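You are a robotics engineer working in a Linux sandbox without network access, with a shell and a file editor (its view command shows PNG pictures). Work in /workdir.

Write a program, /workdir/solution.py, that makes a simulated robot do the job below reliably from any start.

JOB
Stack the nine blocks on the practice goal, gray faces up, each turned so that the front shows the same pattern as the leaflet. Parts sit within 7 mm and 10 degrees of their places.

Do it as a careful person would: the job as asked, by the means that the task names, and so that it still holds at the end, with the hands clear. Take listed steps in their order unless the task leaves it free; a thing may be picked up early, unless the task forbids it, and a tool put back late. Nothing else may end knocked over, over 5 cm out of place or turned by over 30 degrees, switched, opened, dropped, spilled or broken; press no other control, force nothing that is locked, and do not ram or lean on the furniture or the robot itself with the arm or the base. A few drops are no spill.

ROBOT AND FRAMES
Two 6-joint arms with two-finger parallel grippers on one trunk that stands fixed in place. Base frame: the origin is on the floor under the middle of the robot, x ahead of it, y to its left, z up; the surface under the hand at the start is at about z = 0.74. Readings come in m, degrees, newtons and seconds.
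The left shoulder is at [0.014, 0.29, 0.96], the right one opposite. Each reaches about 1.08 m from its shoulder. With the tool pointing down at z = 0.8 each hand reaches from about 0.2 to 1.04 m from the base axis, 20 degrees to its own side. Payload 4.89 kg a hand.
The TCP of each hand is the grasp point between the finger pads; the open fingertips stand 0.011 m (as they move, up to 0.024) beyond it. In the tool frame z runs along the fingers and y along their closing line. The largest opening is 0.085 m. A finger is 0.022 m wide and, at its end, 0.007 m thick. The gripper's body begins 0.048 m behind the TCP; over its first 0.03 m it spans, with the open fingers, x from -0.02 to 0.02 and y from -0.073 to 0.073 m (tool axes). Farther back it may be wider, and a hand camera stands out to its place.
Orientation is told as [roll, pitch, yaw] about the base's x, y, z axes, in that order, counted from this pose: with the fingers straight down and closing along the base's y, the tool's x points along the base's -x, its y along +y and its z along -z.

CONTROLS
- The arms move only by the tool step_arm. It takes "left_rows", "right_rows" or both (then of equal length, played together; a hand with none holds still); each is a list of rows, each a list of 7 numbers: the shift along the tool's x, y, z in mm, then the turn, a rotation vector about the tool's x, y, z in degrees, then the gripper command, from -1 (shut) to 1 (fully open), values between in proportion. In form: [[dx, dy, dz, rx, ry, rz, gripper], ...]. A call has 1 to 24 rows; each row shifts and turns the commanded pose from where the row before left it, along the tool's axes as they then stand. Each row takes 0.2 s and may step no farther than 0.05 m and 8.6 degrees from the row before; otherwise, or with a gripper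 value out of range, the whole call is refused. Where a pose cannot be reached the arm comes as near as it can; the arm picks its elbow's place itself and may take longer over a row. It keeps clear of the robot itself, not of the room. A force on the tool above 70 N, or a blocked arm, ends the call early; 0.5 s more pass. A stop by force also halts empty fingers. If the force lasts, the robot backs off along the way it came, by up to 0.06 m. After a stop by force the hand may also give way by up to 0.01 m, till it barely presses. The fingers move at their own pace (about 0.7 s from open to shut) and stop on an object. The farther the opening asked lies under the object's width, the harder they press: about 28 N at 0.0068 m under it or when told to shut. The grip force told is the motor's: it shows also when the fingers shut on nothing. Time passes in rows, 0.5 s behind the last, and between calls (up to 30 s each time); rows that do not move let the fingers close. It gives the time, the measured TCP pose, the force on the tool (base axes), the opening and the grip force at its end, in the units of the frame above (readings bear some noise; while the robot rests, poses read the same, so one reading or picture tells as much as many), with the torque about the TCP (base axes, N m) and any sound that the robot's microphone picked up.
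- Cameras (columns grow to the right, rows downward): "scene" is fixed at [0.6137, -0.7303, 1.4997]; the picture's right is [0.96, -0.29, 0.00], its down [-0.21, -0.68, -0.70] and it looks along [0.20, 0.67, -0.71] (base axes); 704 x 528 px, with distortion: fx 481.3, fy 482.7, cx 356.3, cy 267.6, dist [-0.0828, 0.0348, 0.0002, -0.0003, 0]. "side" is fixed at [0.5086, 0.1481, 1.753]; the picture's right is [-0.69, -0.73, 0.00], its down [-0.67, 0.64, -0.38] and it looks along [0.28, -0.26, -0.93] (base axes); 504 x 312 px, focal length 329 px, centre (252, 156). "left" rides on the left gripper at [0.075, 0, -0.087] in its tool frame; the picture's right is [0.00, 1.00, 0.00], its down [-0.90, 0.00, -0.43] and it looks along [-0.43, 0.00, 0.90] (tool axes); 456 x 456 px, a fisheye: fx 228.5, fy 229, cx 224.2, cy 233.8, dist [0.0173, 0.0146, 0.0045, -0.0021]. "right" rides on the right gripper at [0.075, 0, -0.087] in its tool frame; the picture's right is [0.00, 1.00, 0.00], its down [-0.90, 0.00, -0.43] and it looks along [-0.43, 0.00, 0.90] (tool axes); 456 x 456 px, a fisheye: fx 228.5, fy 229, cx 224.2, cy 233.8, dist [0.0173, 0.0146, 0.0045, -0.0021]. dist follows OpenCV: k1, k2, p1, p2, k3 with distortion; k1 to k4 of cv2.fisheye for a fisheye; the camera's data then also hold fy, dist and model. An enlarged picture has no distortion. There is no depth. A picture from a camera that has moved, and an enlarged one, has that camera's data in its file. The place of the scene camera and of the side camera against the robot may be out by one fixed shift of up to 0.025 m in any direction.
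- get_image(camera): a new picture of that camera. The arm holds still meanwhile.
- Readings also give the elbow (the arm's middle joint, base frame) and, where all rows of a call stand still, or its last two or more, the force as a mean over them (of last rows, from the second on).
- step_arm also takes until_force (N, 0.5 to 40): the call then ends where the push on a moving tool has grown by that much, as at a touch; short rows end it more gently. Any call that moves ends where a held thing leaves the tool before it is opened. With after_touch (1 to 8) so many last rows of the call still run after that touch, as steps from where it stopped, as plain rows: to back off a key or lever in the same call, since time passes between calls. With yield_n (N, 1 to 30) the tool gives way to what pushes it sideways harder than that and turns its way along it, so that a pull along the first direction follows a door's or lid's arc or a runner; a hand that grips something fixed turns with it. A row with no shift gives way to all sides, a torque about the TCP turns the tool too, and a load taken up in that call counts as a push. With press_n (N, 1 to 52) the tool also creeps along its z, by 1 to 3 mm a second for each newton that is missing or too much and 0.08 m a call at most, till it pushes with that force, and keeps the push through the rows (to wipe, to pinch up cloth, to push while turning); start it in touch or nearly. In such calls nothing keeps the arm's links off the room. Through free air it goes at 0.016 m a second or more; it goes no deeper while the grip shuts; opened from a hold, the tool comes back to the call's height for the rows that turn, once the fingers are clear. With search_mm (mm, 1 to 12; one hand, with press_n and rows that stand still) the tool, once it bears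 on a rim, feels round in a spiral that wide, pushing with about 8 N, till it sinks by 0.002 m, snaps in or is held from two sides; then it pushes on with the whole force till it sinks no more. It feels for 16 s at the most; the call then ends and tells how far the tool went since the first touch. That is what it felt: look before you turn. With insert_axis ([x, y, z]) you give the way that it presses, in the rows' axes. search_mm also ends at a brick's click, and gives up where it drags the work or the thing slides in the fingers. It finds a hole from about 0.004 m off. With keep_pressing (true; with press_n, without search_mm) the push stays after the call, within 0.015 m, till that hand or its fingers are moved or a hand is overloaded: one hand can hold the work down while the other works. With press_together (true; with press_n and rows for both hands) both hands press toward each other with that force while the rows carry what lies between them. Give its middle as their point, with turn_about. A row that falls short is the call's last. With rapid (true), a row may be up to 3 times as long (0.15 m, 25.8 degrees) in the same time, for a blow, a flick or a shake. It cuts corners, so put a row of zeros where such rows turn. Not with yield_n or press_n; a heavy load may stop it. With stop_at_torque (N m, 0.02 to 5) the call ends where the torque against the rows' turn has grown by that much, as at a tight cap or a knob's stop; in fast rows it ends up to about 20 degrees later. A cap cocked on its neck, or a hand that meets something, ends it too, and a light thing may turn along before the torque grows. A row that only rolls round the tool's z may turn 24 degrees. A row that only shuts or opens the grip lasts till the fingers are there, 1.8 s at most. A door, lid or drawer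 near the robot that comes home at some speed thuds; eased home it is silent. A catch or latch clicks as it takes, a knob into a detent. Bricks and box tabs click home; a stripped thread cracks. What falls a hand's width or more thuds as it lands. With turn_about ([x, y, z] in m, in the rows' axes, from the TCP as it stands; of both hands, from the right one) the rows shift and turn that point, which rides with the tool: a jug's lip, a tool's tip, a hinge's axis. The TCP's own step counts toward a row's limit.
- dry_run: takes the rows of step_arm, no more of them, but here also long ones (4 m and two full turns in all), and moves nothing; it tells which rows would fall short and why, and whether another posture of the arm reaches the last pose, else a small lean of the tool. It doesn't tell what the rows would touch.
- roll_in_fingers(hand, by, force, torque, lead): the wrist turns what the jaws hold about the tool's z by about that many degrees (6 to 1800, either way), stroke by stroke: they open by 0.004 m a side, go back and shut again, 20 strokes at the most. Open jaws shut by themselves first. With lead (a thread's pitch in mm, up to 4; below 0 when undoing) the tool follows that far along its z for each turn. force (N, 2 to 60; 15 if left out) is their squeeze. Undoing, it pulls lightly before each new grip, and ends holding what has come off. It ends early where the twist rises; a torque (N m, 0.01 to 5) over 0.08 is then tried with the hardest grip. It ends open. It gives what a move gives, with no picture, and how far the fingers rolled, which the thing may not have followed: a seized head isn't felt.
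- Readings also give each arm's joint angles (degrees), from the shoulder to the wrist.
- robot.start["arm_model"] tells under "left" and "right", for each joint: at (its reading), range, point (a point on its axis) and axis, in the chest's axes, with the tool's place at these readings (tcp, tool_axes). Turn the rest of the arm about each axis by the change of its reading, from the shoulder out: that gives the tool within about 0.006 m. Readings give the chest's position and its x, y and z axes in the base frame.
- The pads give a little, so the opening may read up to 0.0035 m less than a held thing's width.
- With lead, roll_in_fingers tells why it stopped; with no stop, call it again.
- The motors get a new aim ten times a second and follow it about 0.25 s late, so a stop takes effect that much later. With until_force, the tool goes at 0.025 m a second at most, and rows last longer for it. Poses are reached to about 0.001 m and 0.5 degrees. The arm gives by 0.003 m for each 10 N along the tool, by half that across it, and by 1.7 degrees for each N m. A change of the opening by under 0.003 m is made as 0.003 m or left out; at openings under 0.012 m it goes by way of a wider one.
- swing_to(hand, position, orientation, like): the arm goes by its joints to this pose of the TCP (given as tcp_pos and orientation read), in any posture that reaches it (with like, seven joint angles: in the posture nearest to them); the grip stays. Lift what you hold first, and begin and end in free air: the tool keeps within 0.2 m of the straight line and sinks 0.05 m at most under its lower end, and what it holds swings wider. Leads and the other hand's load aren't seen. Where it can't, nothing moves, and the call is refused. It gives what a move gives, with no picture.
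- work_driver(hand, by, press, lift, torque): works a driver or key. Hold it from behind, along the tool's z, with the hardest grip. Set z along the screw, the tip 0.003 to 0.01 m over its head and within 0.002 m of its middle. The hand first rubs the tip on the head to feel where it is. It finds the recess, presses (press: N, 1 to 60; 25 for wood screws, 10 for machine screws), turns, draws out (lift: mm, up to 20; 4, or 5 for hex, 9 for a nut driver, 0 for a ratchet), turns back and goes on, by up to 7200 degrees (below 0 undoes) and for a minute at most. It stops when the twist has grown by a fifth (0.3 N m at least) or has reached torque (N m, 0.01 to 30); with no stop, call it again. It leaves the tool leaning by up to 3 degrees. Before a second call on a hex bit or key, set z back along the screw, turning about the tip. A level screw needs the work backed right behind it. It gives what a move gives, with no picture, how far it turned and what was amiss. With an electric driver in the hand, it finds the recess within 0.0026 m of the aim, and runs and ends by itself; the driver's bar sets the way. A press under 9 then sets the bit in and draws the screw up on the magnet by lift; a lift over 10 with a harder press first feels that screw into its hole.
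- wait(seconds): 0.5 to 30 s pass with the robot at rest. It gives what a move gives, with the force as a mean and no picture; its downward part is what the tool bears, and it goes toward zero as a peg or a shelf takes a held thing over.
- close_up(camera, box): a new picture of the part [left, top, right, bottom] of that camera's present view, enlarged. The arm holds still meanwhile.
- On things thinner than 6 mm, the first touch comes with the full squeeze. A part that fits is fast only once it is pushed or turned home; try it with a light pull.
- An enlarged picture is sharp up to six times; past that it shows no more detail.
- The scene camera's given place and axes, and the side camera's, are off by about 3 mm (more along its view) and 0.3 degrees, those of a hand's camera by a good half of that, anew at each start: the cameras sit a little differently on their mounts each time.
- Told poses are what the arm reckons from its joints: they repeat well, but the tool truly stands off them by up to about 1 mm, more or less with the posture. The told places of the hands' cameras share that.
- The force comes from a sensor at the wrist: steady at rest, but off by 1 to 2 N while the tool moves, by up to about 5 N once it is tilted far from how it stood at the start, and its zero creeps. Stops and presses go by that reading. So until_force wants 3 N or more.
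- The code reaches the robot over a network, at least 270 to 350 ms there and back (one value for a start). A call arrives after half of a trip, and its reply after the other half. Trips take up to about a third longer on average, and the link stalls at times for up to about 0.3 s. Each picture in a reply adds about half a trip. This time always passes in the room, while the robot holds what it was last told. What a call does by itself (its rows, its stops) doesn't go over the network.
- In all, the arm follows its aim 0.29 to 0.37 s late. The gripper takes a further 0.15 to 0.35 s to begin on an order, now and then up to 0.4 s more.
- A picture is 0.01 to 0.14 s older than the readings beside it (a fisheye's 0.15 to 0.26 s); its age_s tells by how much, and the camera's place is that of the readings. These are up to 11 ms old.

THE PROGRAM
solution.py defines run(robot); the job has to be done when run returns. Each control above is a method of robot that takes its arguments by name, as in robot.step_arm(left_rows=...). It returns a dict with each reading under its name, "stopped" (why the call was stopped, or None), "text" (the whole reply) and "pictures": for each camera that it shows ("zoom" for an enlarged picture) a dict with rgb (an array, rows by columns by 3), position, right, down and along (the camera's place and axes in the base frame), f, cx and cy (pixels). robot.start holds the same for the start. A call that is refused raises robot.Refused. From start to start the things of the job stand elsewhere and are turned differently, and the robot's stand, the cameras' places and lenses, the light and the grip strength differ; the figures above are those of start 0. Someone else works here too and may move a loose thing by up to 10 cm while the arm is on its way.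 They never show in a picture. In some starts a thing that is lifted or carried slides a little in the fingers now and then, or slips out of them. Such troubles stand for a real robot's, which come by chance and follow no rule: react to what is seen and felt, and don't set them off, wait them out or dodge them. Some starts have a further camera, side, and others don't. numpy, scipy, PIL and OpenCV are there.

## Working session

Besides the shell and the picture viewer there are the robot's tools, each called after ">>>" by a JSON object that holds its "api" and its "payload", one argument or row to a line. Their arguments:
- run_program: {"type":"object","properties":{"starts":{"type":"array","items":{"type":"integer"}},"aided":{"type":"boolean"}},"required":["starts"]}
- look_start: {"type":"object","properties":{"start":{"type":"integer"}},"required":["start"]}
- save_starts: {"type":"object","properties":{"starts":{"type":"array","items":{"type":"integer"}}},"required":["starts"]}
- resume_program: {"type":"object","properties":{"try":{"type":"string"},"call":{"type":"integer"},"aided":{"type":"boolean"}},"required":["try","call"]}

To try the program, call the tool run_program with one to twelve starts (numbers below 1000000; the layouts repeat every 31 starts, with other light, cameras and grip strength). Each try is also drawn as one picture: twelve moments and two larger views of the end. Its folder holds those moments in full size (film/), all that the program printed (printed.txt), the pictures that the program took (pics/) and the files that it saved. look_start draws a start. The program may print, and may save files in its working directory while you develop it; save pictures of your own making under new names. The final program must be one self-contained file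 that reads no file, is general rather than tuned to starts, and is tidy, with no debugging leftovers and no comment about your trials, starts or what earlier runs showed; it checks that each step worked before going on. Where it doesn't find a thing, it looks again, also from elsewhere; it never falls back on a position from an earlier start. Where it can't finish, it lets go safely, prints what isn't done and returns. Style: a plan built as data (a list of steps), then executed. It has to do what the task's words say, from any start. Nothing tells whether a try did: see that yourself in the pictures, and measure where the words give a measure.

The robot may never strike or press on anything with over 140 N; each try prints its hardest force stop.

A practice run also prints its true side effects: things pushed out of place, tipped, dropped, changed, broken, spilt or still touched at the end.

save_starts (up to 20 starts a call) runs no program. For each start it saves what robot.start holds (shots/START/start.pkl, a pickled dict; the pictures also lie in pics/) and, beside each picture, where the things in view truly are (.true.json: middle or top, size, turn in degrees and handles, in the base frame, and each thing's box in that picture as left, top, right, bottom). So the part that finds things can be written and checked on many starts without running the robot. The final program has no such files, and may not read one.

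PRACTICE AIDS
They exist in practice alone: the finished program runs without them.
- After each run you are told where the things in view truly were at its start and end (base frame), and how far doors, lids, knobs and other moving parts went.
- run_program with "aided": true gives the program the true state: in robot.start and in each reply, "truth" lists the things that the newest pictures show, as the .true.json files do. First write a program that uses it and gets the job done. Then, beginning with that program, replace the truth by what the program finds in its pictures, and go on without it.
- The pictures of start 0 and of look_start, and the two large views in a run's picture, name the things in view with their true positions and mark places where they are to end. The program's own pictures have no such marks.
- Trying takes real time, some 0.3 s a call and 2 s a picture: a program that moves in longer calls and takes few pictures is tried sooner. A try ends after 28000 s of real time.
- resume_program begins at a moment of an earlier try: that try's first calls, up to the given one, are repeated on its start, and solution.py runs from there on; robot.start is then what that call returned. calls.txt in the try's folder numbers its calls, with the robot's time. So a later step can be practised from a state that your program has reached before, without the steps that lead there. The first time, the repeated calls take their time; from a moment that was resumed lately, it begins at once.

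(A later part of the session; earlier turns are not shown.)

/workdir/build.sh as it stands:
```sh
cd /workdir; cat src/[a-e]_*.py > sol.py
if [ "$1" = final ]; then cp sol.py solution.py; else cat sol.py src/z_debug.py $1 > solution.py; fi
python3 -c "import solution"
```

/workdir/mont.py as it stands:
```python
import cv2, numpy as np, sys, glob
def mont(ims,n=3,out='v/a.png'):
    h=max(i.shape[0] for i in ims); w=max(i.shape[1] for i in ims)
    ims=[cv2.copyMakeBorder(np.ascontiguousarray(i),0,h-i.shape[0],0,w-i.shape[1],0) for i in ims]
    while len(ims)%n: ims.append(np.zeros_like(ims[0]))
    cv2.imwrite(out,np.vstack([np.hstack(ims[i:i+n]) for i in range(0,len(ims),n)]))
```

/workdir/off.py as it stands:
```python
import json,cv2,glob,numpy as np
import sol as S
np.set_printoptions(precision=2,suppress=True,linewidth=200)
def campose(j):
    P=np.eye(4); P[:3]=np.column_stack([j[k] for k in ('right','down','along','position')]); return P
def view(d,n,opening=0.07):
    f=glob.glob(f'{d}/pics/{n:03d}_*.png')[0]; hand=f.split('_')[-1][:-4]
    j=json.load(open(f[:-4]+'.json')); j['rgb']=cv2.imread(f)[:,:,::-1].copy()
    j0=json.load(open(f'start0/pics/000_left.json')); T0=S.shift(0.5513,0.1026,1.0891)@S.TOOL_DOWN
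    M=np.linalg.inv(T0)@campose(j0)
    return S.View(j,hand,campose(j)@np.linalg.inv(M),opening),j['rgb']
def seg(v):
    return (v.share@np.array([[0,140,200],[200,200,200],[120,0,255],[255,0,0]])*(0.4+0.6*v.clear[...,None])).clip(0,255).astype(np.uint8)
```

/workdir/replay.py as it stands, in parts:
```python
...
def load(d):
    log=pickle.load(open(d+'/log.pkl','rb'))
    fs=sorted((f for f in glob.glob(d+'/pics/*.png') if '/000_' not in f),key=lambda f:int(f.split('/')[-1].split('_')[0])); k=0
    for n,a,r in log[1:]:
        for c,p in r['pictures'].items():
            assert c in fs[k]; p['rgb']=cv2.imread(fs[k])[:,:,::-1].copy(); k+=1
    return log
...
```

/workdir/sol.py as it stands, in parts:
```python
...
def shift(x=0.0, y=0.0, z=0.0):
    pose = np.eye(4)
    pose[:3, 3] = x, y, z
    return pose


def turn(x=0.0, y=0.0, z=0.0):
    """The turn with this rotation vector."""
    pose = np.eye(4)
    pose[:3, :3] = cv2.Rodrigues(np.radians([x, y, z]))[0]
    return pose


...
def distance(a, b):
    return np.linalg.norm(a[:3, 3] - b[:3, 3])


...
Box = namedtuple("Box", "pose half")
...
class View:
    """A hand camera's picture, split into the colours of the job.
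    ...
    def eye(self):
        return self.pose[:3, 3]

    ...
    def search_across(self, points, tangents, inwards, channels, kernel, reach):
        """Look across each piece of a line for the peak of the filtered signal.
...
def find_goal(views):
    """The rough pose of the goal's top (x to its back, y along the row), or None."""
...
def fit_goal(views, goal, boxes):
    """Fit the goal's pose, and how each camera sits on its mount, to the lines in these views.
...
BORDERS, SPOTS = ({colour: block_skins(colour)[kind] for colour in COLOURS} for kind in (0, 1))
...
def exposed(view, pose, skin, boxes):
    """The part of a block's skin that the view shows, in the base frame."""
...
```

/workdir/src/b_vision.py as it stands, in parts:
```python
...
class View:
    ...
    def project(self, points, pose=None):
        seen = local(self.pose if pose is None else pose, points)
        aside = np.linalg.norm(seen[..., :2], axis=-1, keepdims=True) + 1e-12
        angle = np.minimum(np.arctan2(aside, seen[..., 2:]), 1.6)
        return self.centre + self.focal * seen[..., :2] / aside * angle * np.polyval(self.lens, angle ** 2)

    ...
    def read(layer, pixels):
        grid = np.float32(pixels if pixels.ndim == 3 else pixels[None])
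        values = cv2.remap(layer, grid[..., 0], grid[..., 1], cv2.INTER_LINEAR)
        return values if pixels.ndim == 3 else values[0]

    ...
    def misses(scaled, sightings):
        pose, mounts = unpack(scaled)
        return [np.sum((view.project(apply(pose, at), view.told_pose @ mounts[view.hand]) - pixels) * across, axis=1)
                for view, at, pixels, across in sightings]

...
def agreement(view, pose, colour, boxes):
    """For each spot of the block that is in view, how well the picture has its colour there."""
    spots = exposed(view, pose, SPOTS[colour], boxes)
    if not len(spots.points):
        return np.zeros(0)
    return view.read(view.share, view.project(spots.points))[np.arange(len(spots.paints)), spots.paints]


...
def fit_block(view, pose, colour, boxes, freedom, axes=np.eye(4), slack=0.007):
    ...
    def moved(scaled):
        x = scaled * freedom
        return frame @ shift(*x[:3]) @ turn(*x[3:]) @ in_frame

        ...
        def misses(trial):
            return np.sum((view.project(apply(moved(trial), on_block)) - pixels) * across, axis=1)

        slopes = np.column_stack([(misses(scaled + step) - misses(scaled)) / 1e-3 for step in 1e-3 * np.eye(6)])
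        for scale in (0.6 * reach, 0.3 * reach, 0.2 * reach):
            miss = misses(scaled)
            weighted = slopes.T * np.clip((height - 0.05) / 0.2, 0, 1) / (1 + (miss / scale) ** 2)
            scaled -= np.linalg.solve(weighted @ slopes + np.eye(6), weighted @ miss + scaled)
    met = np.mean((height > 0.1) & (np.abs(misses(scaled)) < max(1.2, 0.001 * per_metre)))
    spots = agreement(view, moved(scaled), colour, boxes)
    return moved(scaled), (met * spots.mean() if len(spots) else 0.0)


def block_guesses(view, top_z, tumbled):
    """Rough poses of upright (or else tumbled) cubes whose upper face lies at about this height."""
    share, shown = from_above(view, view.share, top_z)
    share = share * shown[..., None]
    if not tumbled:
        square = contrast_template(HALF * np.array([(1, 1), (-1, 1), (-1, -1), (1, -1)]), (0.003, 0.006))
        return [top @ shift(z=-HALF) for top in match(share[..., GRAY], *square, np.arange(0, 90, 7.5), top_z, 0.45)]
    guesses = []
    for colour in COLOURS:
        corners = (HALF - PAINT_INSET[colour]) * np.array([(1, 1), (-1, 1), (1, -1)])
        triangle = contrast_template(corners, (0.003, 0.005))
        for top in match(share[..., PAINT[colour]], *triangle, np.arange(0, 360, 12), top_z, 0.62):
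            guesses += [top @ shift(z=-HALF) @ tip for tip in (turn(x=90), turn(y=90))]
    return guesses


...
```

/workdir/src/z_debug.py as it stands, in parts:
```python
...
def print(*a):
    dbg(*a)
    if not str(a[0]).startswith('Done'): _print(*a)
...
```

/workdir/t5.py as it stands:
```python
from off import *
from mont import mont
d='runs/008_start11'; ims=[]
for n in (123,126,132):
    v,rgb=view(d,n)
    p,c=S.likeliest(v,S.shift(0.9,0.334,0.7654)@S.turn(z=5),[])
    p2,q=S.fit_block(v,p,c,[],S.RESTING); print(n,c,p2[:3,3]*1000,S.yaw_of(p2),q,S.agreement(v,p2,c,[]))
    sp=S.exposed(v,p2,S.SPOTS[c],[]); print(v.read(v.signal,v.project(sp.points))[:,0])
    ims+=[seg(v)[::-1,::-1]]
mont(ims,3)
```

View /workdir/v/a.png

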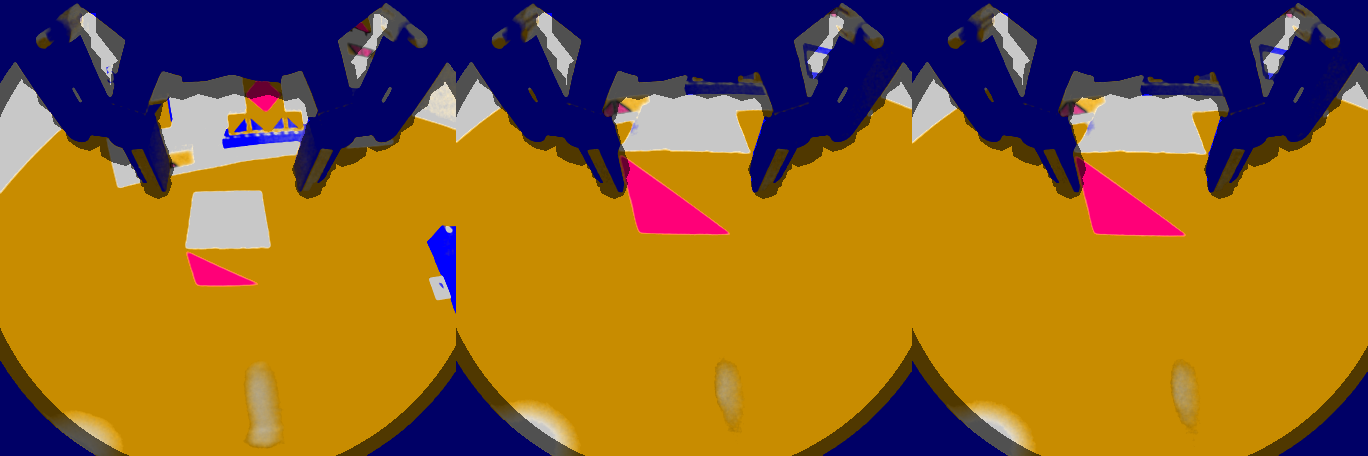

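```bash
cd /workdir && python3 - <<'E'
p='src/b_vision.py'; s=open(p).read()
old=s[s.index("    met = np.mean((height > 0.1)"):s.index("def block_guesses")]
new='''    met = (height > 0.1) & (np.abs(misses(scaled)) < max(1.2, 0.001 * per_metre))
    outside = view.project(skin.points) - (2 + reach) * across
    blends_in = view.read(view.share, outside)[np.arange(len(met)), skin.paints] > 0.5
    outline = met.sum() / max(np.sum(met | ~blends_in), 0.75 * len(met))
    spots = agreement(view, moved(scaled), colour, boxes)
    return moved(scaled), (outline * spots.mean() if len(spots) else 0.0)


'''
open(p,'w').write(s.replace(old,new))
E
sh build.sh && python3 t5.py | grep pink | cut -c1-90
```

```text
123 pink [899.25 334.14 765.4 ] -175.17917638921926 0.9142857142857143 [1. 1. 1. 1. 1. 1. 
126 pink [900.14 334.8  765.36] -175.7076369905336 0.7735849056603774 [1. 1. 1. 1. 1. 1. 1
132 pink [900.23 334.65 765.37] -175.90801068423096 0.7735849056603774 [1. 1. 1. 1. 1. 1. 
```

>>> {"api": "run_program", "payload": {
  "starts": [11,3,8,18,1,2,4,5],
  "aided": true
}}

```text
start 11: the program ran to its end; ended at 532 s after 230 calls; force stops 0; side effects: none; picture: runs/009_start11/film.png
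truly, at the start (base frame, m): black practice block middle [0.86, 0.455, 0.765], turned 101.0 degrees; black practice block middle [0.731, -0.133, 0.765], turned 4.0 degrees; black practice block middle [0.811, -0.235, 0.765], turned 64.0 degrees; black practice block middle [0.901, 0.23, 0.765], turned -147.0 degrees; pink practice block middle [0.9, 0.334, 0.765], turned -176.0 degrees; pink practice block middle [0.808, 0.236, 0.765], turned -96.0 degrees; pink practice block middle [0.974, -0.347, 0.765], turned 112.0 degrees; pink practice block middle [0.725, 0.31, 0.765], turned -78.0 degrees; black practice block middle [1.006, -0.147, 0.765], turned -4.0 degrees
truly, at the end (base frame, m): black practice block middle [0.865, 0.083, 0.795], turned 0.0 degrees; black practice block middle [0.866, -0.03, 0.795], turned 0.0 degrees; black practice block middle [0.865, -0.083, 0.795], turned -180.0 degrees; black practice block middle [0.863, 0.027, 0.795], turned 180.0 degrees; pink practice block middle [0.865, -0.025, 0.846], turned 89.0 degrees; pink practice block middle [0.848, 0.199, 0.765], turned 0.0 degrees; pink practice block middle [0.865, -0.03, 0.897], turned 180.0 degrees; pink practice block middle [0.728, 0.1, 0.765], turned 90.0 degrees; black practice block middle [0.728, -0.001, 0.765], turned 90.0 degrees
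Stopped: the block that has to be moved next can't be found or reached.
Not done: check the front against the leaflet's pattern
goal (865.0,0.1,770.0 yaw -0.1 tilt 0.0) {'moves': 15, 'slides': 16, 'still_there fail': 3, 'pick fail': 3} cpu 75

start 3: the program ran to its end; ended at 470 s after 202 calls; force stops 0; side effects: none; picture: runs/009_start3/film.png
truly, at the start (base frame, m): black practice block middle [0.714, 0.396, 0.765], turned -59.0 degrees; black practice block middle [0.777, -0.16, 0.765], turned 66.0 degrees; black practice block middle [0.684, -0.229, 0.765], turned 64.0 degrees; black practice block middle [0.993, 0.189, 0.765], turned -98.0 degrees; pink practice block middle [0.982, 0.329, 0.765], turned 170.0 degrees; pink practice block middle [0.725, 0.127, 0.765], turned 26.0 degrees; pink practice block middle [0.915, -0.315, 0.765], turned -168.0 degrees; pink practice block middle [0.677, 0.277, 0.765], turned -80.0 degrees; black practice block middle [0.827, -0.264, 0.765], turned 19.0 degrees
truly, at the end (base frame, m): black practice block middle [0.865, 0.027, 0.795], turned 180.0 degrees; black practice block middle [0.863, -0.001, 0.948], turned 90.0 degrees; black practice block middle [0.865, -0.025, 0.795], turned 0.0 degrees; black practice block middle [0.865, 0.078, 0.795], turned 0.0 degrees; pink practice block middle [0.865, -0.026, 0.846], turned 90.0 degrees; pink practice block middle [0.865, 0.028, 0.846], turned -90.0 degrees; pink practice block middle [0.865, -0.025, 0.897], turned 180.0 degrees; pink practice block middle [0.864, 0.027, 0.897], turned 0.0 degrees; black practice block middle [0.865, -0.082, 0.795], turned 180.0 degrees
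goal (865.2,-0.3,770.0 yaw -0.2 tilt 0.0) {'moves': 11, 'slides': 8} cpu 45

start 8: the program ran to its end; ended at 448 s after 194 calls; force stops 0; side effects: none; picture: runs/009_start8/film.png
truly, at the start (base frame, m): black practice block middle [0.715, 0.403, 0.765], turned 22.0 degrees; black practice block middle [0.729, -0.177, 0.765], turned -7.0 degrees; black practice block middle [0.817, -0.346, 0.765], turned 76.0 degrees; black practice block middle [0.878, 0.249, 0.765], turned -172.0 degrees; pink practice block middle [0.974, 0.327, 0.765], turned -129.0 degrees; pink practice block middle [0.768, 0.224, 0.765], turned -85.0 degrees; pink practice block middle [1.025, -0.286, 0.765], turned 174.0 degrees; pink practice block middle [0.693, 0.233, 0.765], turned -87.0 degrees; black practice block middle [0.902, -0.217, 0.765], turned 22.0 degrees
truly, at the end (base frame, m): black practice block middle [0.865, 0.081, 0.795], turned 0.0 degrees; black practice block middle [0.866, -0.029, 0.795], turned 0.0 degrees; black practice block middle [0.864, 0.0, 0.948], turned 90.0 degrees; black practice block middle [0.865, 0.026, 0.795], turned 179.0 degrees; pink practice block middle [0.865, -0.025, 0.846], turned 89.0 degrees; pink practice block middle [0.862, 0.027, 0.846], turned -89.0 degrees; pink practice block middle [0.866, -0.029, 0.897], turned 179.0 degrees; pink practice block middle [0.864, 0.027, 0.897], turned 0.0 degrees; black practice block middle [0.865, -0.082, 0.795], turned 180.0 degrees
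goal (865.1,-0.3,770.0 yaw -0.1 tilt 0.0) {'moves': 12, 'gone': 1, 'still_there fail': 1, 'pick fail': 1, 'slides': 15, 'set_down fail': 2, 'travelfail': 1} cpu 41

start 18: the program ran to its end; ended at 675 s after 305 calls; force stops 0; side effects: none; picture: runs/009_start18/film.png
truly, at the start (base frame, m): black practice block middle [0.745, 0.266, 0.765], turned -102.0 degrees; black practice block middle [0.673, -0.386, 0.765], turned 18.0 degrees; black practice block middle [0.688, -0.49, 0.765], turned 79.0 degrees; black practice block middle [0.901, 0.078, 0.765], turned 47.0 degrees; pink practice block middle [0.898, 0.193, 0.765], turned 150.0 degrees; pink practice block middle [0.796, 0.048, 0.765], turned 43.0 degrees; pink practice block middle [0.967, -0.362, 0.765], turned 22.0 degrees; pink practice block middle [0.624, 0.082, 0.765], turned -106.0 degrees; black practice block middle [0.783, -0.373, 0.765], turned -114.0 degrees
truly, at the end (base frame, m): black practice block middle [0.815, -0.233, 0.795], turned 180.0 degrees; black practice block middle [0.816, -0.125, 0.795], turned 180.0 degrees; black practice block middle [0.815, -0.07, 0.795], turned 0.0 degrees; black practice block middle [0.814, -0.151, 0.948], turned 89.0 degrees; pink practice block middle [0.816, -0.178, 0.897], turned 180.0 degrees; pink practice block middle [0.815, -0.178, 0.846], turned 91.0 degrees; pink practice block middle [0.813, -0.123, 0.897], turned 1.0 degrees; pink practice block middle [0.814, -0.123, 0.846], turned -90.0 degrees; black practice block middle [0.815, -0.179, 0.795], turned 0.0 degrees
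goal (815.2,-150.1,770.0 yaw 0.0 tilt 0.0) {'moves': 18, 'slides': 20, 'set_down fail': 1, 'gone': 3} cpu 71

start 1: the program ran to its end; ended at 410 s after 168 calls; force stops 0; side effects: none; picture: runs/009_start1/film.png
truly, at the start (base frame, m): black practice block middle [0.736, 0.463, 0.765], turned -60.0 degrees; black practice block middle [0.644, -0.072, 0.765], turned -85.0 degrees; black practice block middle [0.724, -0.155, 0.765], turned 106.0 degrees; black practice block middle [0.821, 0.262, 0.765], turned -143.0 degrees; pink practice block middle [0.911, 0.357, 0.765], turned -172.0 degrees; pink practice block middle [0.698, 0.165, 0.765], turned -153.0 degrees; pink practice block middle [0.722, -0.276, 0.765], turned -128.0 degrees; pink practice block middle [0.676, 0.32, 0.765], turned -106.0 degrees; black practice block middle [0.832, -0.192, 0.765], turned 8.0 degrees
truly, at the end (base frame, m): black practice block middle [0.816, 0.052, 0.948], turned 90.0 degrees; black practice block middle [0.816, 0.021, 0.795], turned 0.0 degrees; black practice block middle [0.816, 0.131, 0.795], turned 0.0 degrees; black practice block middle [0.813, 0.077, 0.795], turned 179.0 degrees; pink practice block middle [0.816, 0.024, 0.846], turned 90.0 degrees; pink practice block middle [0.814, 0.077, 0.846], turned -90.0 degrees; pink practice block middle [0.815, 0.022, 0.897], turned -180.0 degrees; pink practice block middle [0.816, 0.075, 0.897], turned 0.0 degrees; black practice block middle [0.815, -0.033, 0.795], turned 180.0 degrees
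goal (815.5,50.1,770.0 yaw -0.0 tilt 0.0) {'moves': 10, 'gone': 1, 'still_there fail': 1, 'pick fail': 1, 'slides': 8} cpu 39

start 2: the program ran to its end; ended at 511 s after 217 calls; force stops 0; side effects: none; picture: runs/009_start2/film.png
truly, at the start (base frame, m): black practice block middle [0.724, 0.274, 0.765], turned -72.0 degrees; black practice block middle [0.681, -0.181, 0.765], turned -20.0 degrees; black practice block middle [0.73, -0.278, 0.765], turned 54.0 degrees; black practice block middle [0.942, 0.242, 0.765], turned 37.0 degrees; pink practice block middle [0.942, 0.371, 0.765], turned 24.0 degrees; pink practice block middle [0.855, 0.211, 0.765], turned 163.0 degrees; pink practice block middle [0.996, -0.351, 0.765], turned 117.0 degrees; pink practice block middle [0.83, 0.338, 0.765], turned 26.0 degrees; black practice block middle [0.845, -0.252, 0.765], turned 19.0 degrees
truly, at the end (base frame, m): black practice block middle [0.865, 0.028, 0.795], turned -179.0 degrees; black practice block middle [0.865, -0.03, 0.795], turned 0.0 degrees; black practice block middle [0.865, -0.084, 0.795], turned -180.0 degrees; black practice block middle [0.862, 0.0, 0.948], turned 90.0 degrees; pink practice block middle [0.866, 0.028, 0.897], turned 0.0 degrees; pink practice block middle [0.865, 0.026, 0.846], turned -90.0 degrees; pink practice block middle [0.865, -0.029, 0.897], turned 180.0 degrees; pink practice block middle [0.865, -0.027, 0.846], turned 90.0 degrees; black practice block middle [0.865, 0.081, 0.795], turned 0.0 degrees
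A black block slipped out of the right hand.
A black block slipped out of the left hand.
A pink block slipped out of the left hand.
goal (865.3,-0.0,770.0 yaw -0.0 tilt 0.0) {'moves': 13, 'slides': 9, 'set_down fail': 3, 'travelfail': 2} cpu 47

start 4: the program ran to its end; ended at 386 s after 163 calls; force stops 0; side effects: none; picture: runs/009_start4/film.png
truly, at the start (base frame, m): black practice block middle [0.943, 0.479, 0.765], turned 173.0 degrees; black practice block middle [0.713, -0.236, 0.765], turned -162.0 degrees; black practice block middle [0.774, -0.339, 0.765], turned 10.0 degrees; black practice block middle [0.903, 0.183, 0.765], turned -157.0 degrees; pink practice block middle [0.919, 0.284, 0.765], turned 179.0 degrees; pink practice block middle [0.754, 0.027, 0.765], turned -94.0 degrees; pink practice block middle [0.903, -0.362, 0.765], turned 122.0 degrees; pink practice block middle [0.753, 0.171, 0.765], turned -129.0 degrees; black practice block middle [0.969, -0.176, 0.765], turned 176.0 degrees
truly, at the end (base frame, m): black practice block middle [0.864, -0.05, 0.948], turned 90.0 degrees; black practice block middle [0.865, -0.078, 0.795], turned 0.0 degrees; black practice block middle [0.866, -0.131, 0.795], turned -180.0 degrees; black practice block middle [0.864, 0.028, 0.795], turned 1.0 degrees; pink practice block middle [0.865, -0.074, 0.897], turned -180.0 degrees; pink practice block middle [0.864, -0.023, 0.846], turned -90.0 degrees; pink practice block middle [0.865, -0.075, 0.846], turned 90.0 degrees; pink practice block middle [0.863, -0.023, 0.897], turned 0.0 degrees; black practice block middle [0.863, -0.024, 0.795], turned 179.0 degrees
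goal (864.8,-50.2,770.0 yaw 0.3 tilt 0.0) {'moves': 9, 'slides': 7} cpu 35

start 5: the program ran to its end; ended at 406 s after 178 calls; force stops 0; side effects: none; picture: runs/009_start5/film.png
truly, at the start (base frame, m): black practice block middle [0.884, 0.498, 0.765], turned -27.0 degrees; black practice block middle [0.676, -0.09, 0.765], turned -127.0 degrees; black practice block middle [0.742, -0.264, 0.765], turned -146.0 degrees; black practice block middle [0.923, 0.185, 0.765], turned -29.0 degrees; pink practice block middle [0.921, 0.276, 0.765], turned -155.0 degrees; pink practice block middle [0.689, 0.143, 0.765], turned 49.0 degrees; pink practice block middle [0.881, -0.278, 0.765], turned 105.0 degrees; pink practice block middle [0.806, 0.306, 0.765], turned -59.0 degrees; black practice block middle [0.913, -0.182, 0.765], turned 94.0 degrees
truly, at the end (base frame, m): black practice block middle [0.815, -0.001, 0.948], turned 90.0 degrees; black practice block middle [0.814, 0.027, 0.795], turned -180.0 degrees; black practice block middle [0.816, -0.078, 0.795], turned -180.0 degrees; black practice block middle [0.815, 0.078, 0.795], turned 0.0 degrees; pink practice block middle [0.815, 0.025, 0.897], turned 0.0 degrees; pink practice block middle [0.815, -0.026, 0.846], turned 90.0 degrees; pink practice block middle [0.815, -0.028, 0.897], turned -180.0 degrees; pink practice block middle [0.813, 0.027, 0.846], turned -90.0 degrees; black practice block middle [0.814, -0.025, 0.795], turned 0.0 degrees
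goal (815.0,0.6,770.0 yaw 0.1 tilt 0.0) {'moves': 10, 'slides': 5} cpu 37
```

```bash
cd /workdir; ls runs/009_start11; cut -c1-190 runs/009_start11/dbg.txt
```

```text
calls.txt
dbg.txt
film
film.png
log.pkl
pics
printed.txt
solution.py
[4 4s] Done: find the goal and the leaflet
[14 34s]   + new pink (807.3,235.8,765.4 yaw -96.5 tilt 0.0) True
[14 34s]   + new pink (898.8,333.3,765.4 yaw -174.9 tilt 0.0) True
[14 34s]   + new pink (724.8,309.1,765.4 yaw -78.8 tilt 0.0) False
[14 34s]   + new black (900.1,229.7,765.4 yaw -146.1 tilt 0.0) True
[14 34s]   + new black (858.7,453.2,765.4 yaw 100.5 tilt 0.0) True
[14 34s]   + new black (1004.8,-147.3,765.4 yaw -5.5 tilt 0.0) True
[14 34s]   + new black (730.6,-132.2,765.4 yaw 3.7 tilt 0.0) True
[14 34s]   + new pink (971.8,-346.1,765.4 yaw 112.2 tilt 0.0) True
[14 34s]   + new black (810.0,-235.1,765.4 yaw 63.1 tilt 0.0) True
[14 34s] Done: measure the goal and find the blocks
[14 34s] MOVE black (901.6,228.8,765.4 yaw -146.6 tilt 0.0) left tool 0.4 yaw 33.4 tilt 0.0) -> (865.0,26.7,795.4 yaw 179.9 tilt 0.0) 0.4 yaw -0.1 tilt 0.0)
[23 58s]   grasp [-2.5 -0.4  8.2] change [-3.8  0.1  2.9] 1.4 q 0.95 1
[25 63s]   grasp [-2.7 -0.4  8. ] change [-0.2 -0.  -0.2] 0.2 q 0.94 5
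[30 71s]   result [-3.  -0.6 -0. ] 0.4
[30 71s] Done: row 1, place -0.5: black triangle lower left
[30 71s] MOVE black (731.7,-131.2,765.4 yaw 4.5 tilt 0.0) right tool 0.4 yaw 94.5 tilt 0.0) -> (865.0,-26.5,795.4 yaw -0.1 tilt 0.0) 0.4 yaw 89.9 tilt 0.0)
[39 93s]   grasp [-1.6  0.1  7.1] change [-1.8 -0.4  2. ] 0.5 q 0.95 1
[41 97s]   grasp [-2.2  0.   8.5] change [-0.6 -0.1  1.4] 0.6 q 0.85 27
[46 106s]   result [ 0.5 -2.2 -0. ] 0.1
[46 106s] Done: row 1, place +0.5: black triangle lower right
[46 106s] MOVE black (858.7,453.2,765.4 yaw 100.5 tilt 0.0) left tool 0.4 yaw 10.5 tilt 0.0) -> (865.1,79.9,795.4 yaw -0.1 tilt 0.0) .4 yaw -90.1 tilt 0.0)
[55 129s]   grasp [-3.4  0.1  8.1] change [-3.2 -0.5  3. ] 0.8 q 0.75 27
[57 134s]   grasp [-4.3 -0.1  9.7] change [-0.8 -0.2  1.6] 0.5 q 0.63 27
[62 143s]   result [-0.6  3.2 -0. ] 0.3
[62 143s] Done: row 1, place -1.5: black triangle lower right
[62 143s] MOVE black (810.0,-234.0,765.4 yaw 63.6 tilt 0.0) right tool .4 yaw -26.4 tilt 0.0) -> (864.9,-79.7,795.4 yaw 179.9 tilt 0.0) 0.4 yaw 89.9 tilt 0.0)
[71 167s]   grasp [-1.7  0.1  7.3] change [-1.9  0.1  1.8] 0.9 q 0.9 1
[73 172s]   grasp [-2.5  0.3  8.4] change [-0.8  0.2  1.1] 0.7 q 0.85 27
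[78 180s]   result [ 0.2 -3.1 -0. ] 0.4
[78 180s] Done: row 1, place +1.5: black triangle lower left
[78 180s] MOVE pink (808.9,235.4,765.3 yaw -97.3 tilt 0.0) left tool .1 yaw -7.3 tilt 15.0) -> (865.0,26.7,846.2 yaw -90.1 tilt 0.0) .0 yaw -0.1 tilt 15.0)
[87 202s]   grasp [ 0.6 -0.4  5.8] change [ 0.3 -0.2  0.1] 2.9 q 0.75 27
[89 207s]   grasp [ 0.2 -0.6  8.7] change [-0.4 -0.2  3. ] 2.4 q 0.86 19
[94 215s]   result [-2.4  0.5 -0. ] 0.3
[94 215s] Done: row 2, place -0.5: pink triangle upper right
[94 215s] MOVE pink (899.6,332.9,765.4 yaw -177.2 tilt 0.0) left tool 0.2 yaw 2.8 tilt 15.0) -> (865.0,-26.5,846.2 yaw 89.9 tilt 0.0) 0 yaw -90.1 tilt 15.0)
[103 237s]   grasp [-2.4  0.   8.4] change [-2.5  0.4  2.9] 1.4 q 0.8 27
[105 241s]   grasp [-2.4  0.   8.4] change [-0. -0. -0.] 0.0 q 0.19 27
[107 247s]     stopped in row 6 (left hand): touch [0.865, -0.0218, 0.8521] 0.0508 [-1.1, -1.4, 1.4] 
[110 250s]   result [0.  0.4 0. ] 0.0
[110 250s] Done: row 2, place +0.5: pink triangle upper left
[110 250s] MOVE pink (725.5,308.9,765.4 yaw -77.6 tilt 0.0) left tool 2 yaw -77.6 tilt 15.0) -> (865.0,26.7,897.0 yaw -0.1 tilt 0.0) .8 yaw -0.1 tilt 15.0)
[118 270s]   grasp [ 1.8 -0.1  2.8] change [-0.5  0.  -2.7] 4.8 q 0.82 27
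[120 275s]   grasp [-1.4 -0.5  9. ] change [-3.2 -0.4  6.2] 3.9 q 0.82 27
[125 284s]   result [-3.5  0.2 -0. ] 1.1
[125 284s] Done: row 3, place -0.5: pink triangle lower right
[125 284s] MOVE pink (971.8,-346.1,765.4 yaw 112.2 tilt 0.0) right tool .2 yaw 22.2 tilt 15.0) -> (865.0,-26.5,897.0 yaw 179.9 tilt 0.0) .8 yaw 89.9 tilt 15.0)
[134 308s]   grasp [-2.4  0.   8.1] change [-3.   0.2  2.8] 2.3 q 1.0 1
[136 313s]   grasp [-2.6 -0.1  7.2] change [-0.2 -0.2 -0.9] 0.2 q 0.94 1
[138 318s]     stopped in row 7 (right hand): touch [0.8649, -0.0309, 0.903] 0.0508 [-0.3, -0.3, 1.6] 
[141 321s]   result [ 0.1 -3.6 -0. ] 0.3
[141 321s] Done: row 3, place +0.5: pink triangle lower left
[141 321s] MOVE black (1005.3,-145.6,765.3 yaw -4.5 tilt 0.0) right tool .6 yaw -4.5 tilt 30.0) -> (865.0,0.1,947.8 yaw 89.9 tilt 0.0) .1 yaw 89.9 tilt 30.0)
[150 344s]   grasp [-1.   0.3  9.3] change [-0.5  0.2  4.2] 4.5 q 1.0 1
[152 348s]   grasp [-2.3 -0.1  6.8] change [-1.4 -0.4 -2.5] 4.7 q 0.97 1
[154 353s]     stopped in row 6 (right hand): touch [0.8651, -0.0049, 0.952] 0.0524 [-0.5, 0.6, 0.7] 
[157 357s]   result [-0.7 -1.6 -0. ] 0.4
[157 357s] Done: row 4, place +0.0: black triangle upper left
[164 370s] MOVE black (864.3,-1.5,947.8 yaw 89.5 tilt 0.0) left tool .6 yaw -0.5 tilt 15.0) -> (730.0,-0.0,765.4 yaw 90.0 tilt 0.0) .2 yaw -0.0 tilt 15.0)
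[168 380s]    still_there failed
[170 383s]   + new black (864.4,-2.4,947.7 yaw 90.7 tilt 0.0) True
[170 383s]    pick failed
[170 383s] MOVE black (864.4,-2.4,947.7 yaw 90.7 tilt 0.0) right tool 2.6 yaw 0.7 tilt 15.0) -> (730.0,-0.0,765.4 yaw 90.0 tilt 0.0) .2 yaw -0.0 tilt 15.0)
[175 403s]    still_there failed
[177 406s]   + new black (864.4,-1.2,947.7 yaw 90.6 tilt 0.0) True
[177 406s]    pick failed
[177 406s] MOVE black (864.4,-1.2,947.7 yaw 90.6 tilt 0.0) right tool 2.6 yaw 0.6 tilt 15.0) -> (730.0,-0.0,765.4 yaw 90.0 tilt 0.0) .2 yaw -0.0 tilt 15.0)
[181 418s]    still_there failed
[183 421s]   + new black (864.4,-1.3,947.7 yaw 90.8 tilt 0.0) True
[183 421s]    pick failed
[183 421s] MOVE black (864.4,-1.3,947.7 yaw 90.8 tilt 0.0) right tool 2.6 yaw 0.8 tilt 15.0) -> (730.0,-0.0,765.4 yaw 90.0 tilt 0.0) .2 yaw -0.0 tilt 15.0)
[191 441s]   grasp [-1.1  0.2  7.5] change [-2.1  0.1  2. ] 0.7 q 0.73 27
[193 446s]   grasp [-1.   0.1  7.6] change [ 0.1 -0.1  0.1] 0.1 q 0.71 27
[195 452s]     stopped in row 7 (right hand): touch [0.7272, 0.0002, 0.7713] 0.0508 [1.3, -0.4, 1.8] 
[198 455s]   result [-2.5  0.  -0. ] 0.0
[198 455s] MOVE pink (861.8,26.7,897.0 yaw 0.2 tilt 0.0) left tool 8 yaw -89.8 tilt 15.0) -> (730.0,100.0,765.4 yaw 90.0 tilt 0.0) .2 yaw -0.0 tilt 15.0)
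[207 479s]   grasp [-0.  -0.4  8.3] change [-1.3 -0.9  2.8] 1.1 q 0.89 1
[209 484s]   grasp [-0.2 -0.5  7.9] change [-0.2 -0.1 -0.4] 0.4 q 0.91 1
[211 489s]     stopped in row 7 (left hand): touch [0.7284, 0.1003, 0.7714] 0.0508 [0.1, -0.2, 0.6] 
[214 492s]   result [-2.4 -0.5 -0. ] 0.0
[214 492s] MOVE pink (863.6,27.4,846.1 yaw -89.1 tilt 0.0) left tool 9 yaw -89.1 tilt 15.0) -> (850.0,200.0,765.4 yaw 0.0 tilt 0.0) 0.2 yaw 0.0 tilt 15.0)
[222 512s]   grasp [ 0.3 -0.2  5.3] change [ 0.3 -0.2  0.2] 2.8 q 0.94 1
[224 517s]   grasp [-0.8 -0.4  8.2] change [-1.2 -0.2  2.9] 1.7 q 1.0 1
[226 522s]     stopped in row 7 (left hand): touch [0.8473, 0.1999, 0.7709] 0.0508 [-0.2, -0.7, 0.6] 
[229 525s]   result [-2.6 -0.6 -0. ] 1.1
[229 525s] Stopped: the block that has to be moved next can't be found or reached.
[229 525s] Not done: check the front against the leaflet's pattern
[230 532s] goal (865.0,0.1,770.0 yaw -0.1 tilt 0.0) [array([ 0. , -0.1,  2.2]), array([-0.2, -0.2,  1.6])] (1134.6,300.5,863.2 yaw 21.0 tilt 27.0)
[230 532s] final black (860.9,29.5,795.4 yaw -179.8 tilt 0.0)
[230 532s] final black (865.3,-29.0,795.4 yaw 0.1 tilt 0.0)
[230 532s] final black (864.8,82.9,795.3 yaw -0.8 tilt 0.0)
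[230 532s] final black (865.0,-82.3,795.3 yaw 179.8 tilt 0.0)
[230 532s] final pink (864.3,-24.5,846.2 yaw 91.9 tilt 0.0)
[230 532s] final pink (865.1,-28.6,896.9 yaw 179.9 tilt 0.0)
[230 532s] final black (729.3,0.9,765.3 yaw 90.1 tilt 0.0)
[230 532s] final pink (729.7,99.9,765.4 yaw 88.3 tilt 0.0)
[230 532s] final pink (847.4,199.4,765.4 yaw -1.1 tilt 0.0)
```

```bash
cd /workdir && cat > t6.py <<'E'
import pickle,numpy as np,cv2
from replay import load
from mont import mont
log=load('runs/009_start11')
print(log[23][2]['truth'][:2]); print([k for k in log[23][2]]); print(log[22][2].get('truth'))
ims=[]
for i in (23,134,57,105):
    p=list(log[i][2]['pictures'].values())[0]
    ims.append(cv2.resize(p['rgb'][::-1,::-1,::-1][70:260,135:325],None,fx=3.6,fy=3.6,interpolation=cv2.INTER_CUBIC))
mont([np.clip(i*1.5,0,255).astype(np.uint8) for i in ims],2)
E
python3 t6.py | cut -c1-900
```

```text
[{'name': 'black practice block', 'centre': [0.86, 0.455, 0.765], 'size': [0.051, 0.051, 0.051], 'yaw': 101.0, 'tilt': 0, 'foot_top_z': [0.74, 0.791]}, {'name': 'black practice block', 'centre': [0.731, -0.133, 0.765], 'size': [0.051, 0.051, 0.051], 'yaw': 4.0, 'tilt': 0, 'foot_top_z': [0.74, 0.791]}]
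['stopped', 'text', 'taken', 'truth', 'pictures']
[{'name': 'black practice block', 'centre': [0.86, 0.455, 0.765], 'size': [0.051, 0.051, 0.051], 'yaw': 101.0, 'tilt': 0, 'foot_top_z': [0.74, 0.791]}, {'name': 'black practice block', 'centre': [0.731, -0.133, 0.765], 'size': [0.051, 0.051, 0.051], 'yaw': 4.0, 'tilt': 0, 'foot_top_z': [0.74, 0.791]}, {'name': 'black practice block', 'centre': [0.811, -0.235, 0.765], 'size': [0.051, 0.051, 0.051], 'yaw': 64.0, 'tilt': 0, 'foot_top_z': [0.74, 0.791]}, {'name': 'black practice block', 'centre': [0.867, 0.026, 0.859], 'size': [0.051, 0.051, 0.051], 'yaw': 179.0, 'tilt': 0, 'foot_top_z': [0.834, 0.884]}, {'name': 'pink practice block', 'centre': [0.9, 0.334, 0.765], 'size': [0.051, 0.051, 0.051], 'yaw': -176.0, 'tilt': 0, 'foot_top_z': [0.74, 0.791]}, {'name': 'pink practice block', 'centre': [0.808, 0.236, 0.765], 'size': [0.051, 0.051, 0.051], 'yaw': -96.0, 'tilt': 0, 'foot_top_z': [0.74, 
```

View /workdir/v/a.png

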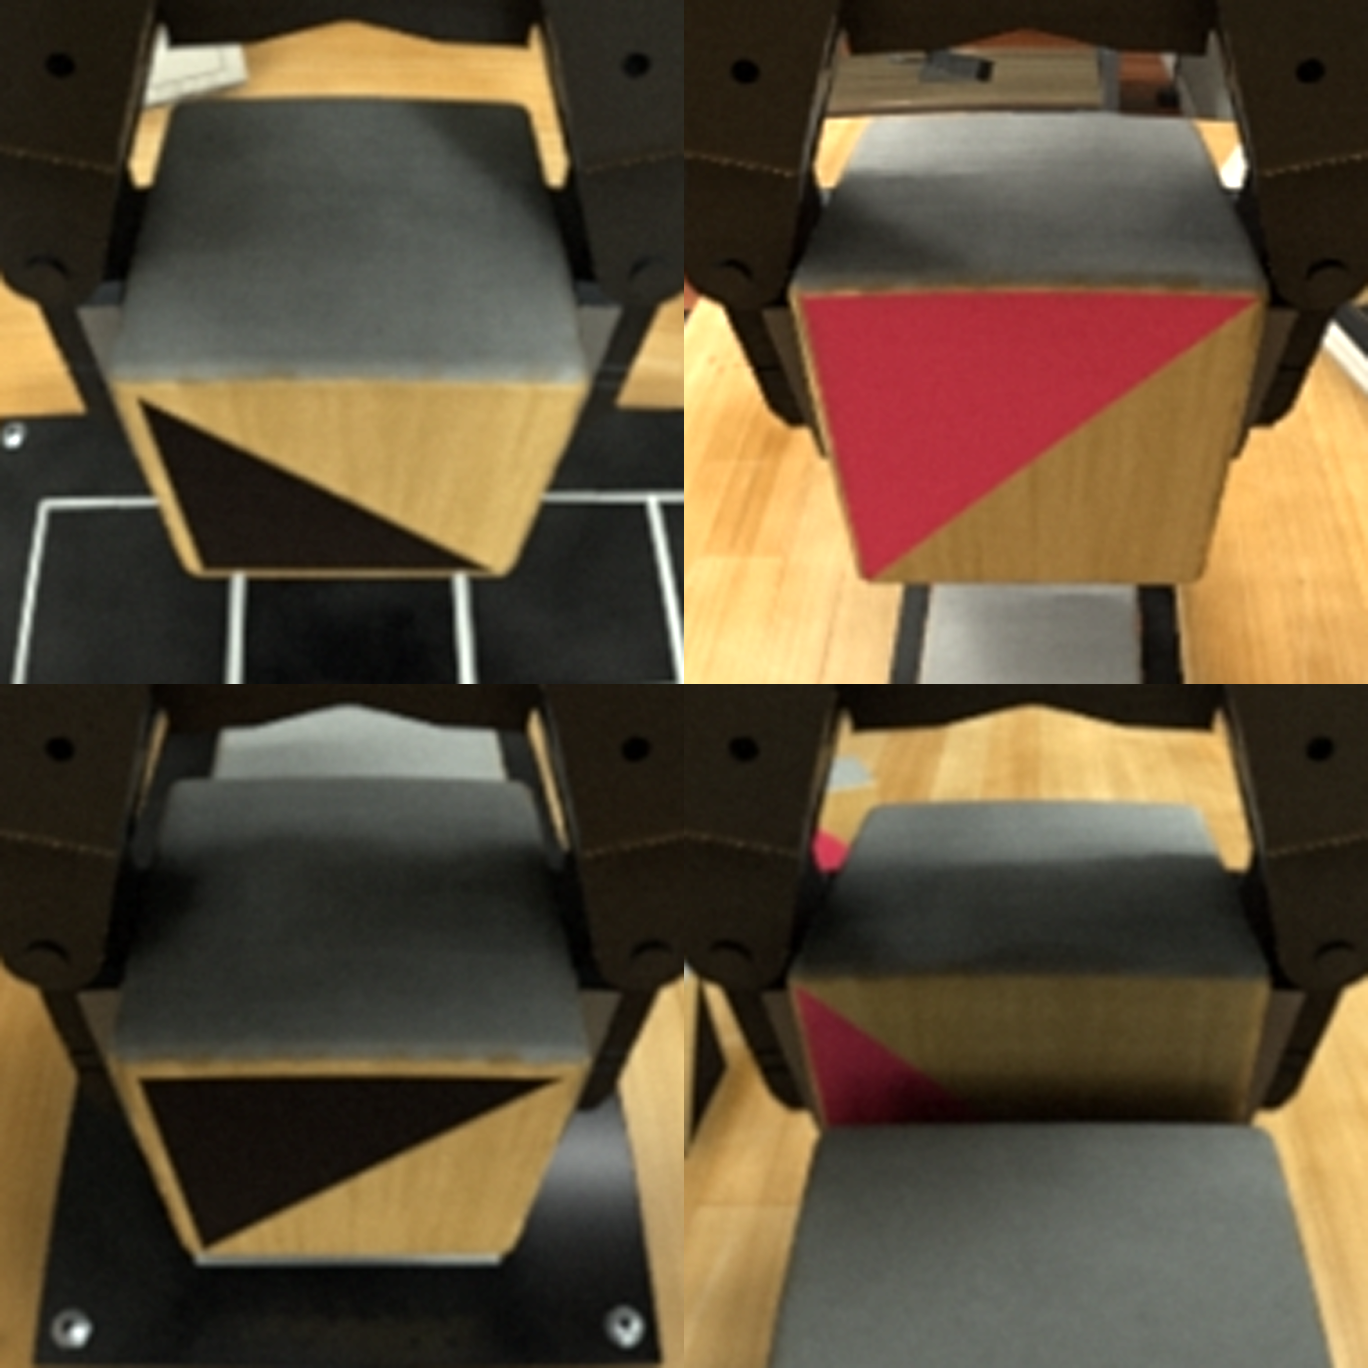

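```bash
cd /workdir && cat > data.py <<'E'
import numpy as np, glob, pickle, os
import sol as S
from replay import load
from scipy.spatial.transform import Rotation
np.set_printoptions(precision=2,suppress=True,linewidth=200)
def tool(r,h):
    p=S.shift(*r[h+'_tcp_pos']); p[:3,:3]=Rotation.from_euler('xyz',r[h+'_orientation'],degrees=True).as_matrix(); return p@S.TOOL_DOWN
def truth(r): return [(t['name'].split()[0],S.shift(*t['centre'])@S.turn(z=t['yaw']),t['tilt']) for t in r.get('truth',[]) if 'block' in t['name']]
def views(d,calib=True):
    log=load(d); rd=log[0][2]; items=[]
    for i,(n,k,r) in enumerate(log):
        if 'left_tcp_pos' in r: rd=r
        if n=='get_image': h=k['camera']; items.append((i,r,h,tool(rd,h),rd[h+'_width']))
    first=[S.View(r['pictures'][h],h,t,w) for i,r,h,t,w in items[:6]]
    goal,mounts,met=S.fit_goal(first,S.find_goal(first[:2]),[])
    for i,r,h,t,w in items:
        v=S.View(r['pictures'][h],h,t,w); v.pose=v.told_pose@mounts[h]; v.i=i; v.w=w; v.truth=truth(r); v.rgb=r['pictures'][h]['rgb']; v.goal=goal
        yield v
E
cat > t7.py <<'E'
from data import *
rows=[]
for ri,d in enumerate(sorted(glob.glob('runs/009_*'))):
    for v in views(d):
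        for bi,(c,p,tilt) in enumerate(v.truth):
            if tilt>1 or S.distance(p,v.pose)>0.33: continue
            for z in [S.TABLE_Z+S.HALF]+[S.GOAL_Z+(k+.5)*S.EDGE for k in range(4)]:
                if abs(p[2,3]-z)<0.0007: p[2,3]=z
            boxes=[S.Box(q,np.full(3,S.HALF+0.002)) for k,(_,q,_) in enumerate(v.truth) if k!=bi]
            sk=S.exposed(v,p,S.BORDERS[c],boxes)
            if len(sk.points)<20: continue
            pm=v.focal[0]/S.distance(p,v.pose)
            px,ac,h=v.search_across(*sk[:3],sk.paints,S.STEP_KERNEL,max(2.5,pm*0.003))
            p0=v.project(sk.points); res=np.sum((px-p0)*ac,1)
            dd=lambda dv: np.sum((v.project(sk.points+1e-3*dv)-p0)*ac,1)
            din=dd(sk.inwards); dn=dd(-sk.normals)
            cam=np.column_stack([np.sum((v.project(sk.points,v.pose@S.shift(*e[:3]*1e-3)@S.turn(*e[3:]*0.1))-p0)*ac,1) for e in np.eye(6)])
            hyp=(np.abs(np.abs(sk.tangents[:,2])-0.707)<0.1)
            vert=np.abs(sk.tangents[:,2])>0.9
            near=np.sum(sk.inwards*(v.eye-sk.points),1)<0
            kind=np.where(sk.paints==S.GRAY,np.where(near,0,1),np.where(sk.paints==S.BLACK,2,6)+np.where(hyp,3,np.where(vert,0,np.where(sk.inwards[:,2]<0,1,2))))
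            rows.append(np.column_stack([res,din,dn,kind,np.full(len(res),2*ri+(v.hand=='right')),cam,np.full(len(res),pm)])[h>0.12])
np.save('v/rows.npy',np.vstack(rows))
E
time python3 t7.py; cat > t8.py <<'E'
import numpy as np
np.set_printoptions(precision=2,suppress=True,linewidth=200)
R=np.load('v/rows.npy'); res,din,dn,kind,cam=R[:,:5].T; kind=kind.astype(int); cam=cam.astype(int); n=len(R); print(n)
C=np.zeros((n,96),np.float32)
for j in range(6): C[np.arange(n),cam*6+j]=R[:,5+j]
names='gnear gfar bvert btop bbot bhyp pvert ptop pbot phyp'.split()
def solve(cols,lab):
    A=np.column_stack(cols+[C]); w=np.ones(n)
    for _ in range(5):
        x=np.linalg.solve((A.T*w)@A+1e-3*np.eye(A.shape[1]),(A.T*w)@res); r=res-A@x; w=1/(1+(r/0.7)**2)
    print(dict(zip(lab,np.round(x[:len(cols)],2).tolist())),'mad',np.median(abs(r))); m=x[len(cols):].reshape(-1,6); print(' cam mean',m.mean(0),'sd',m.std(0))
solve([din*(kind==k) for k in range(10)]+[dn*(kind==0),dn*(kind==1)],names+['dnear','dfar'])
solve([din*(kind==k) for k in range(10)]+[dn*(kind==0),dn*(kind==1)]+[1.*(kind<2),1.*((kind>1)&(kind<6)),1.*(kind>5)],names+['dnear','dfar','gpx','bpx','ppx'])
g=[(0,1),(2,3,4),(5,),(6,7,8),(9,)]
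solve([din*np.isin(kind,k) for k in g]+[dn*(kind<2)],'g bleg bhyp pleg phyp drop'.split())
E
python3 t8.py
```

```text
82280
{'gnear': -0.28, 'gfar': -0.13, 'bvert': 0.71, 'btop': 0.58, 'bbot': 0.54, 'bhyp': 0.18, 'pvert': 0.46, 'ptop': 0.67, 'pbot': 0.9, 'phyp': 0.07, 'dnear': 1.14, 'dfar': 0.84} mad 0.39110635064218896
 cam mean [-0.07 -0.23 -0.3  -0.53 -0.32  0.4 ] sd [0.34 0.36 0.56 1.   1.02 1.24]
{'gnear': -0.3, 'gfar': -0.14, 'bvert': 0.51, 'btop': 0.41, 'bbot': 0.12, 'bhyp': -0.07, 'pvert': 0.49, 'ptop': 0.72, 'pbot': 0.93, 'phyp': 0.12, 'dnear': 1.16, 'dfar': 0.85, 'gpx': 0.03, 'bpx': 0.23, 'ppx': -0.04} mad 0.3872578518155174
 cam mean [-0.07 -0.24 -0.29 -0.52 -0.31  0.41] sd [0.33 0.36 0.56 0.99 1.01 1.24]
{'g': -0.25, 'bleg': 0.67, 'bhyp': 0.18, 'pleg': 0.56, 'phyp': 0.08, 'drop': 1.11} mad 0.39243821970686016
 cam mean [-0.07 -0.22 -0.28 -0.46 -0.32  0.39] sd [0.34 0.35 0.57 0.99 1.03 1.26]
real	0m39.859s
user	0m39.282s
sys	0m0.491s
```

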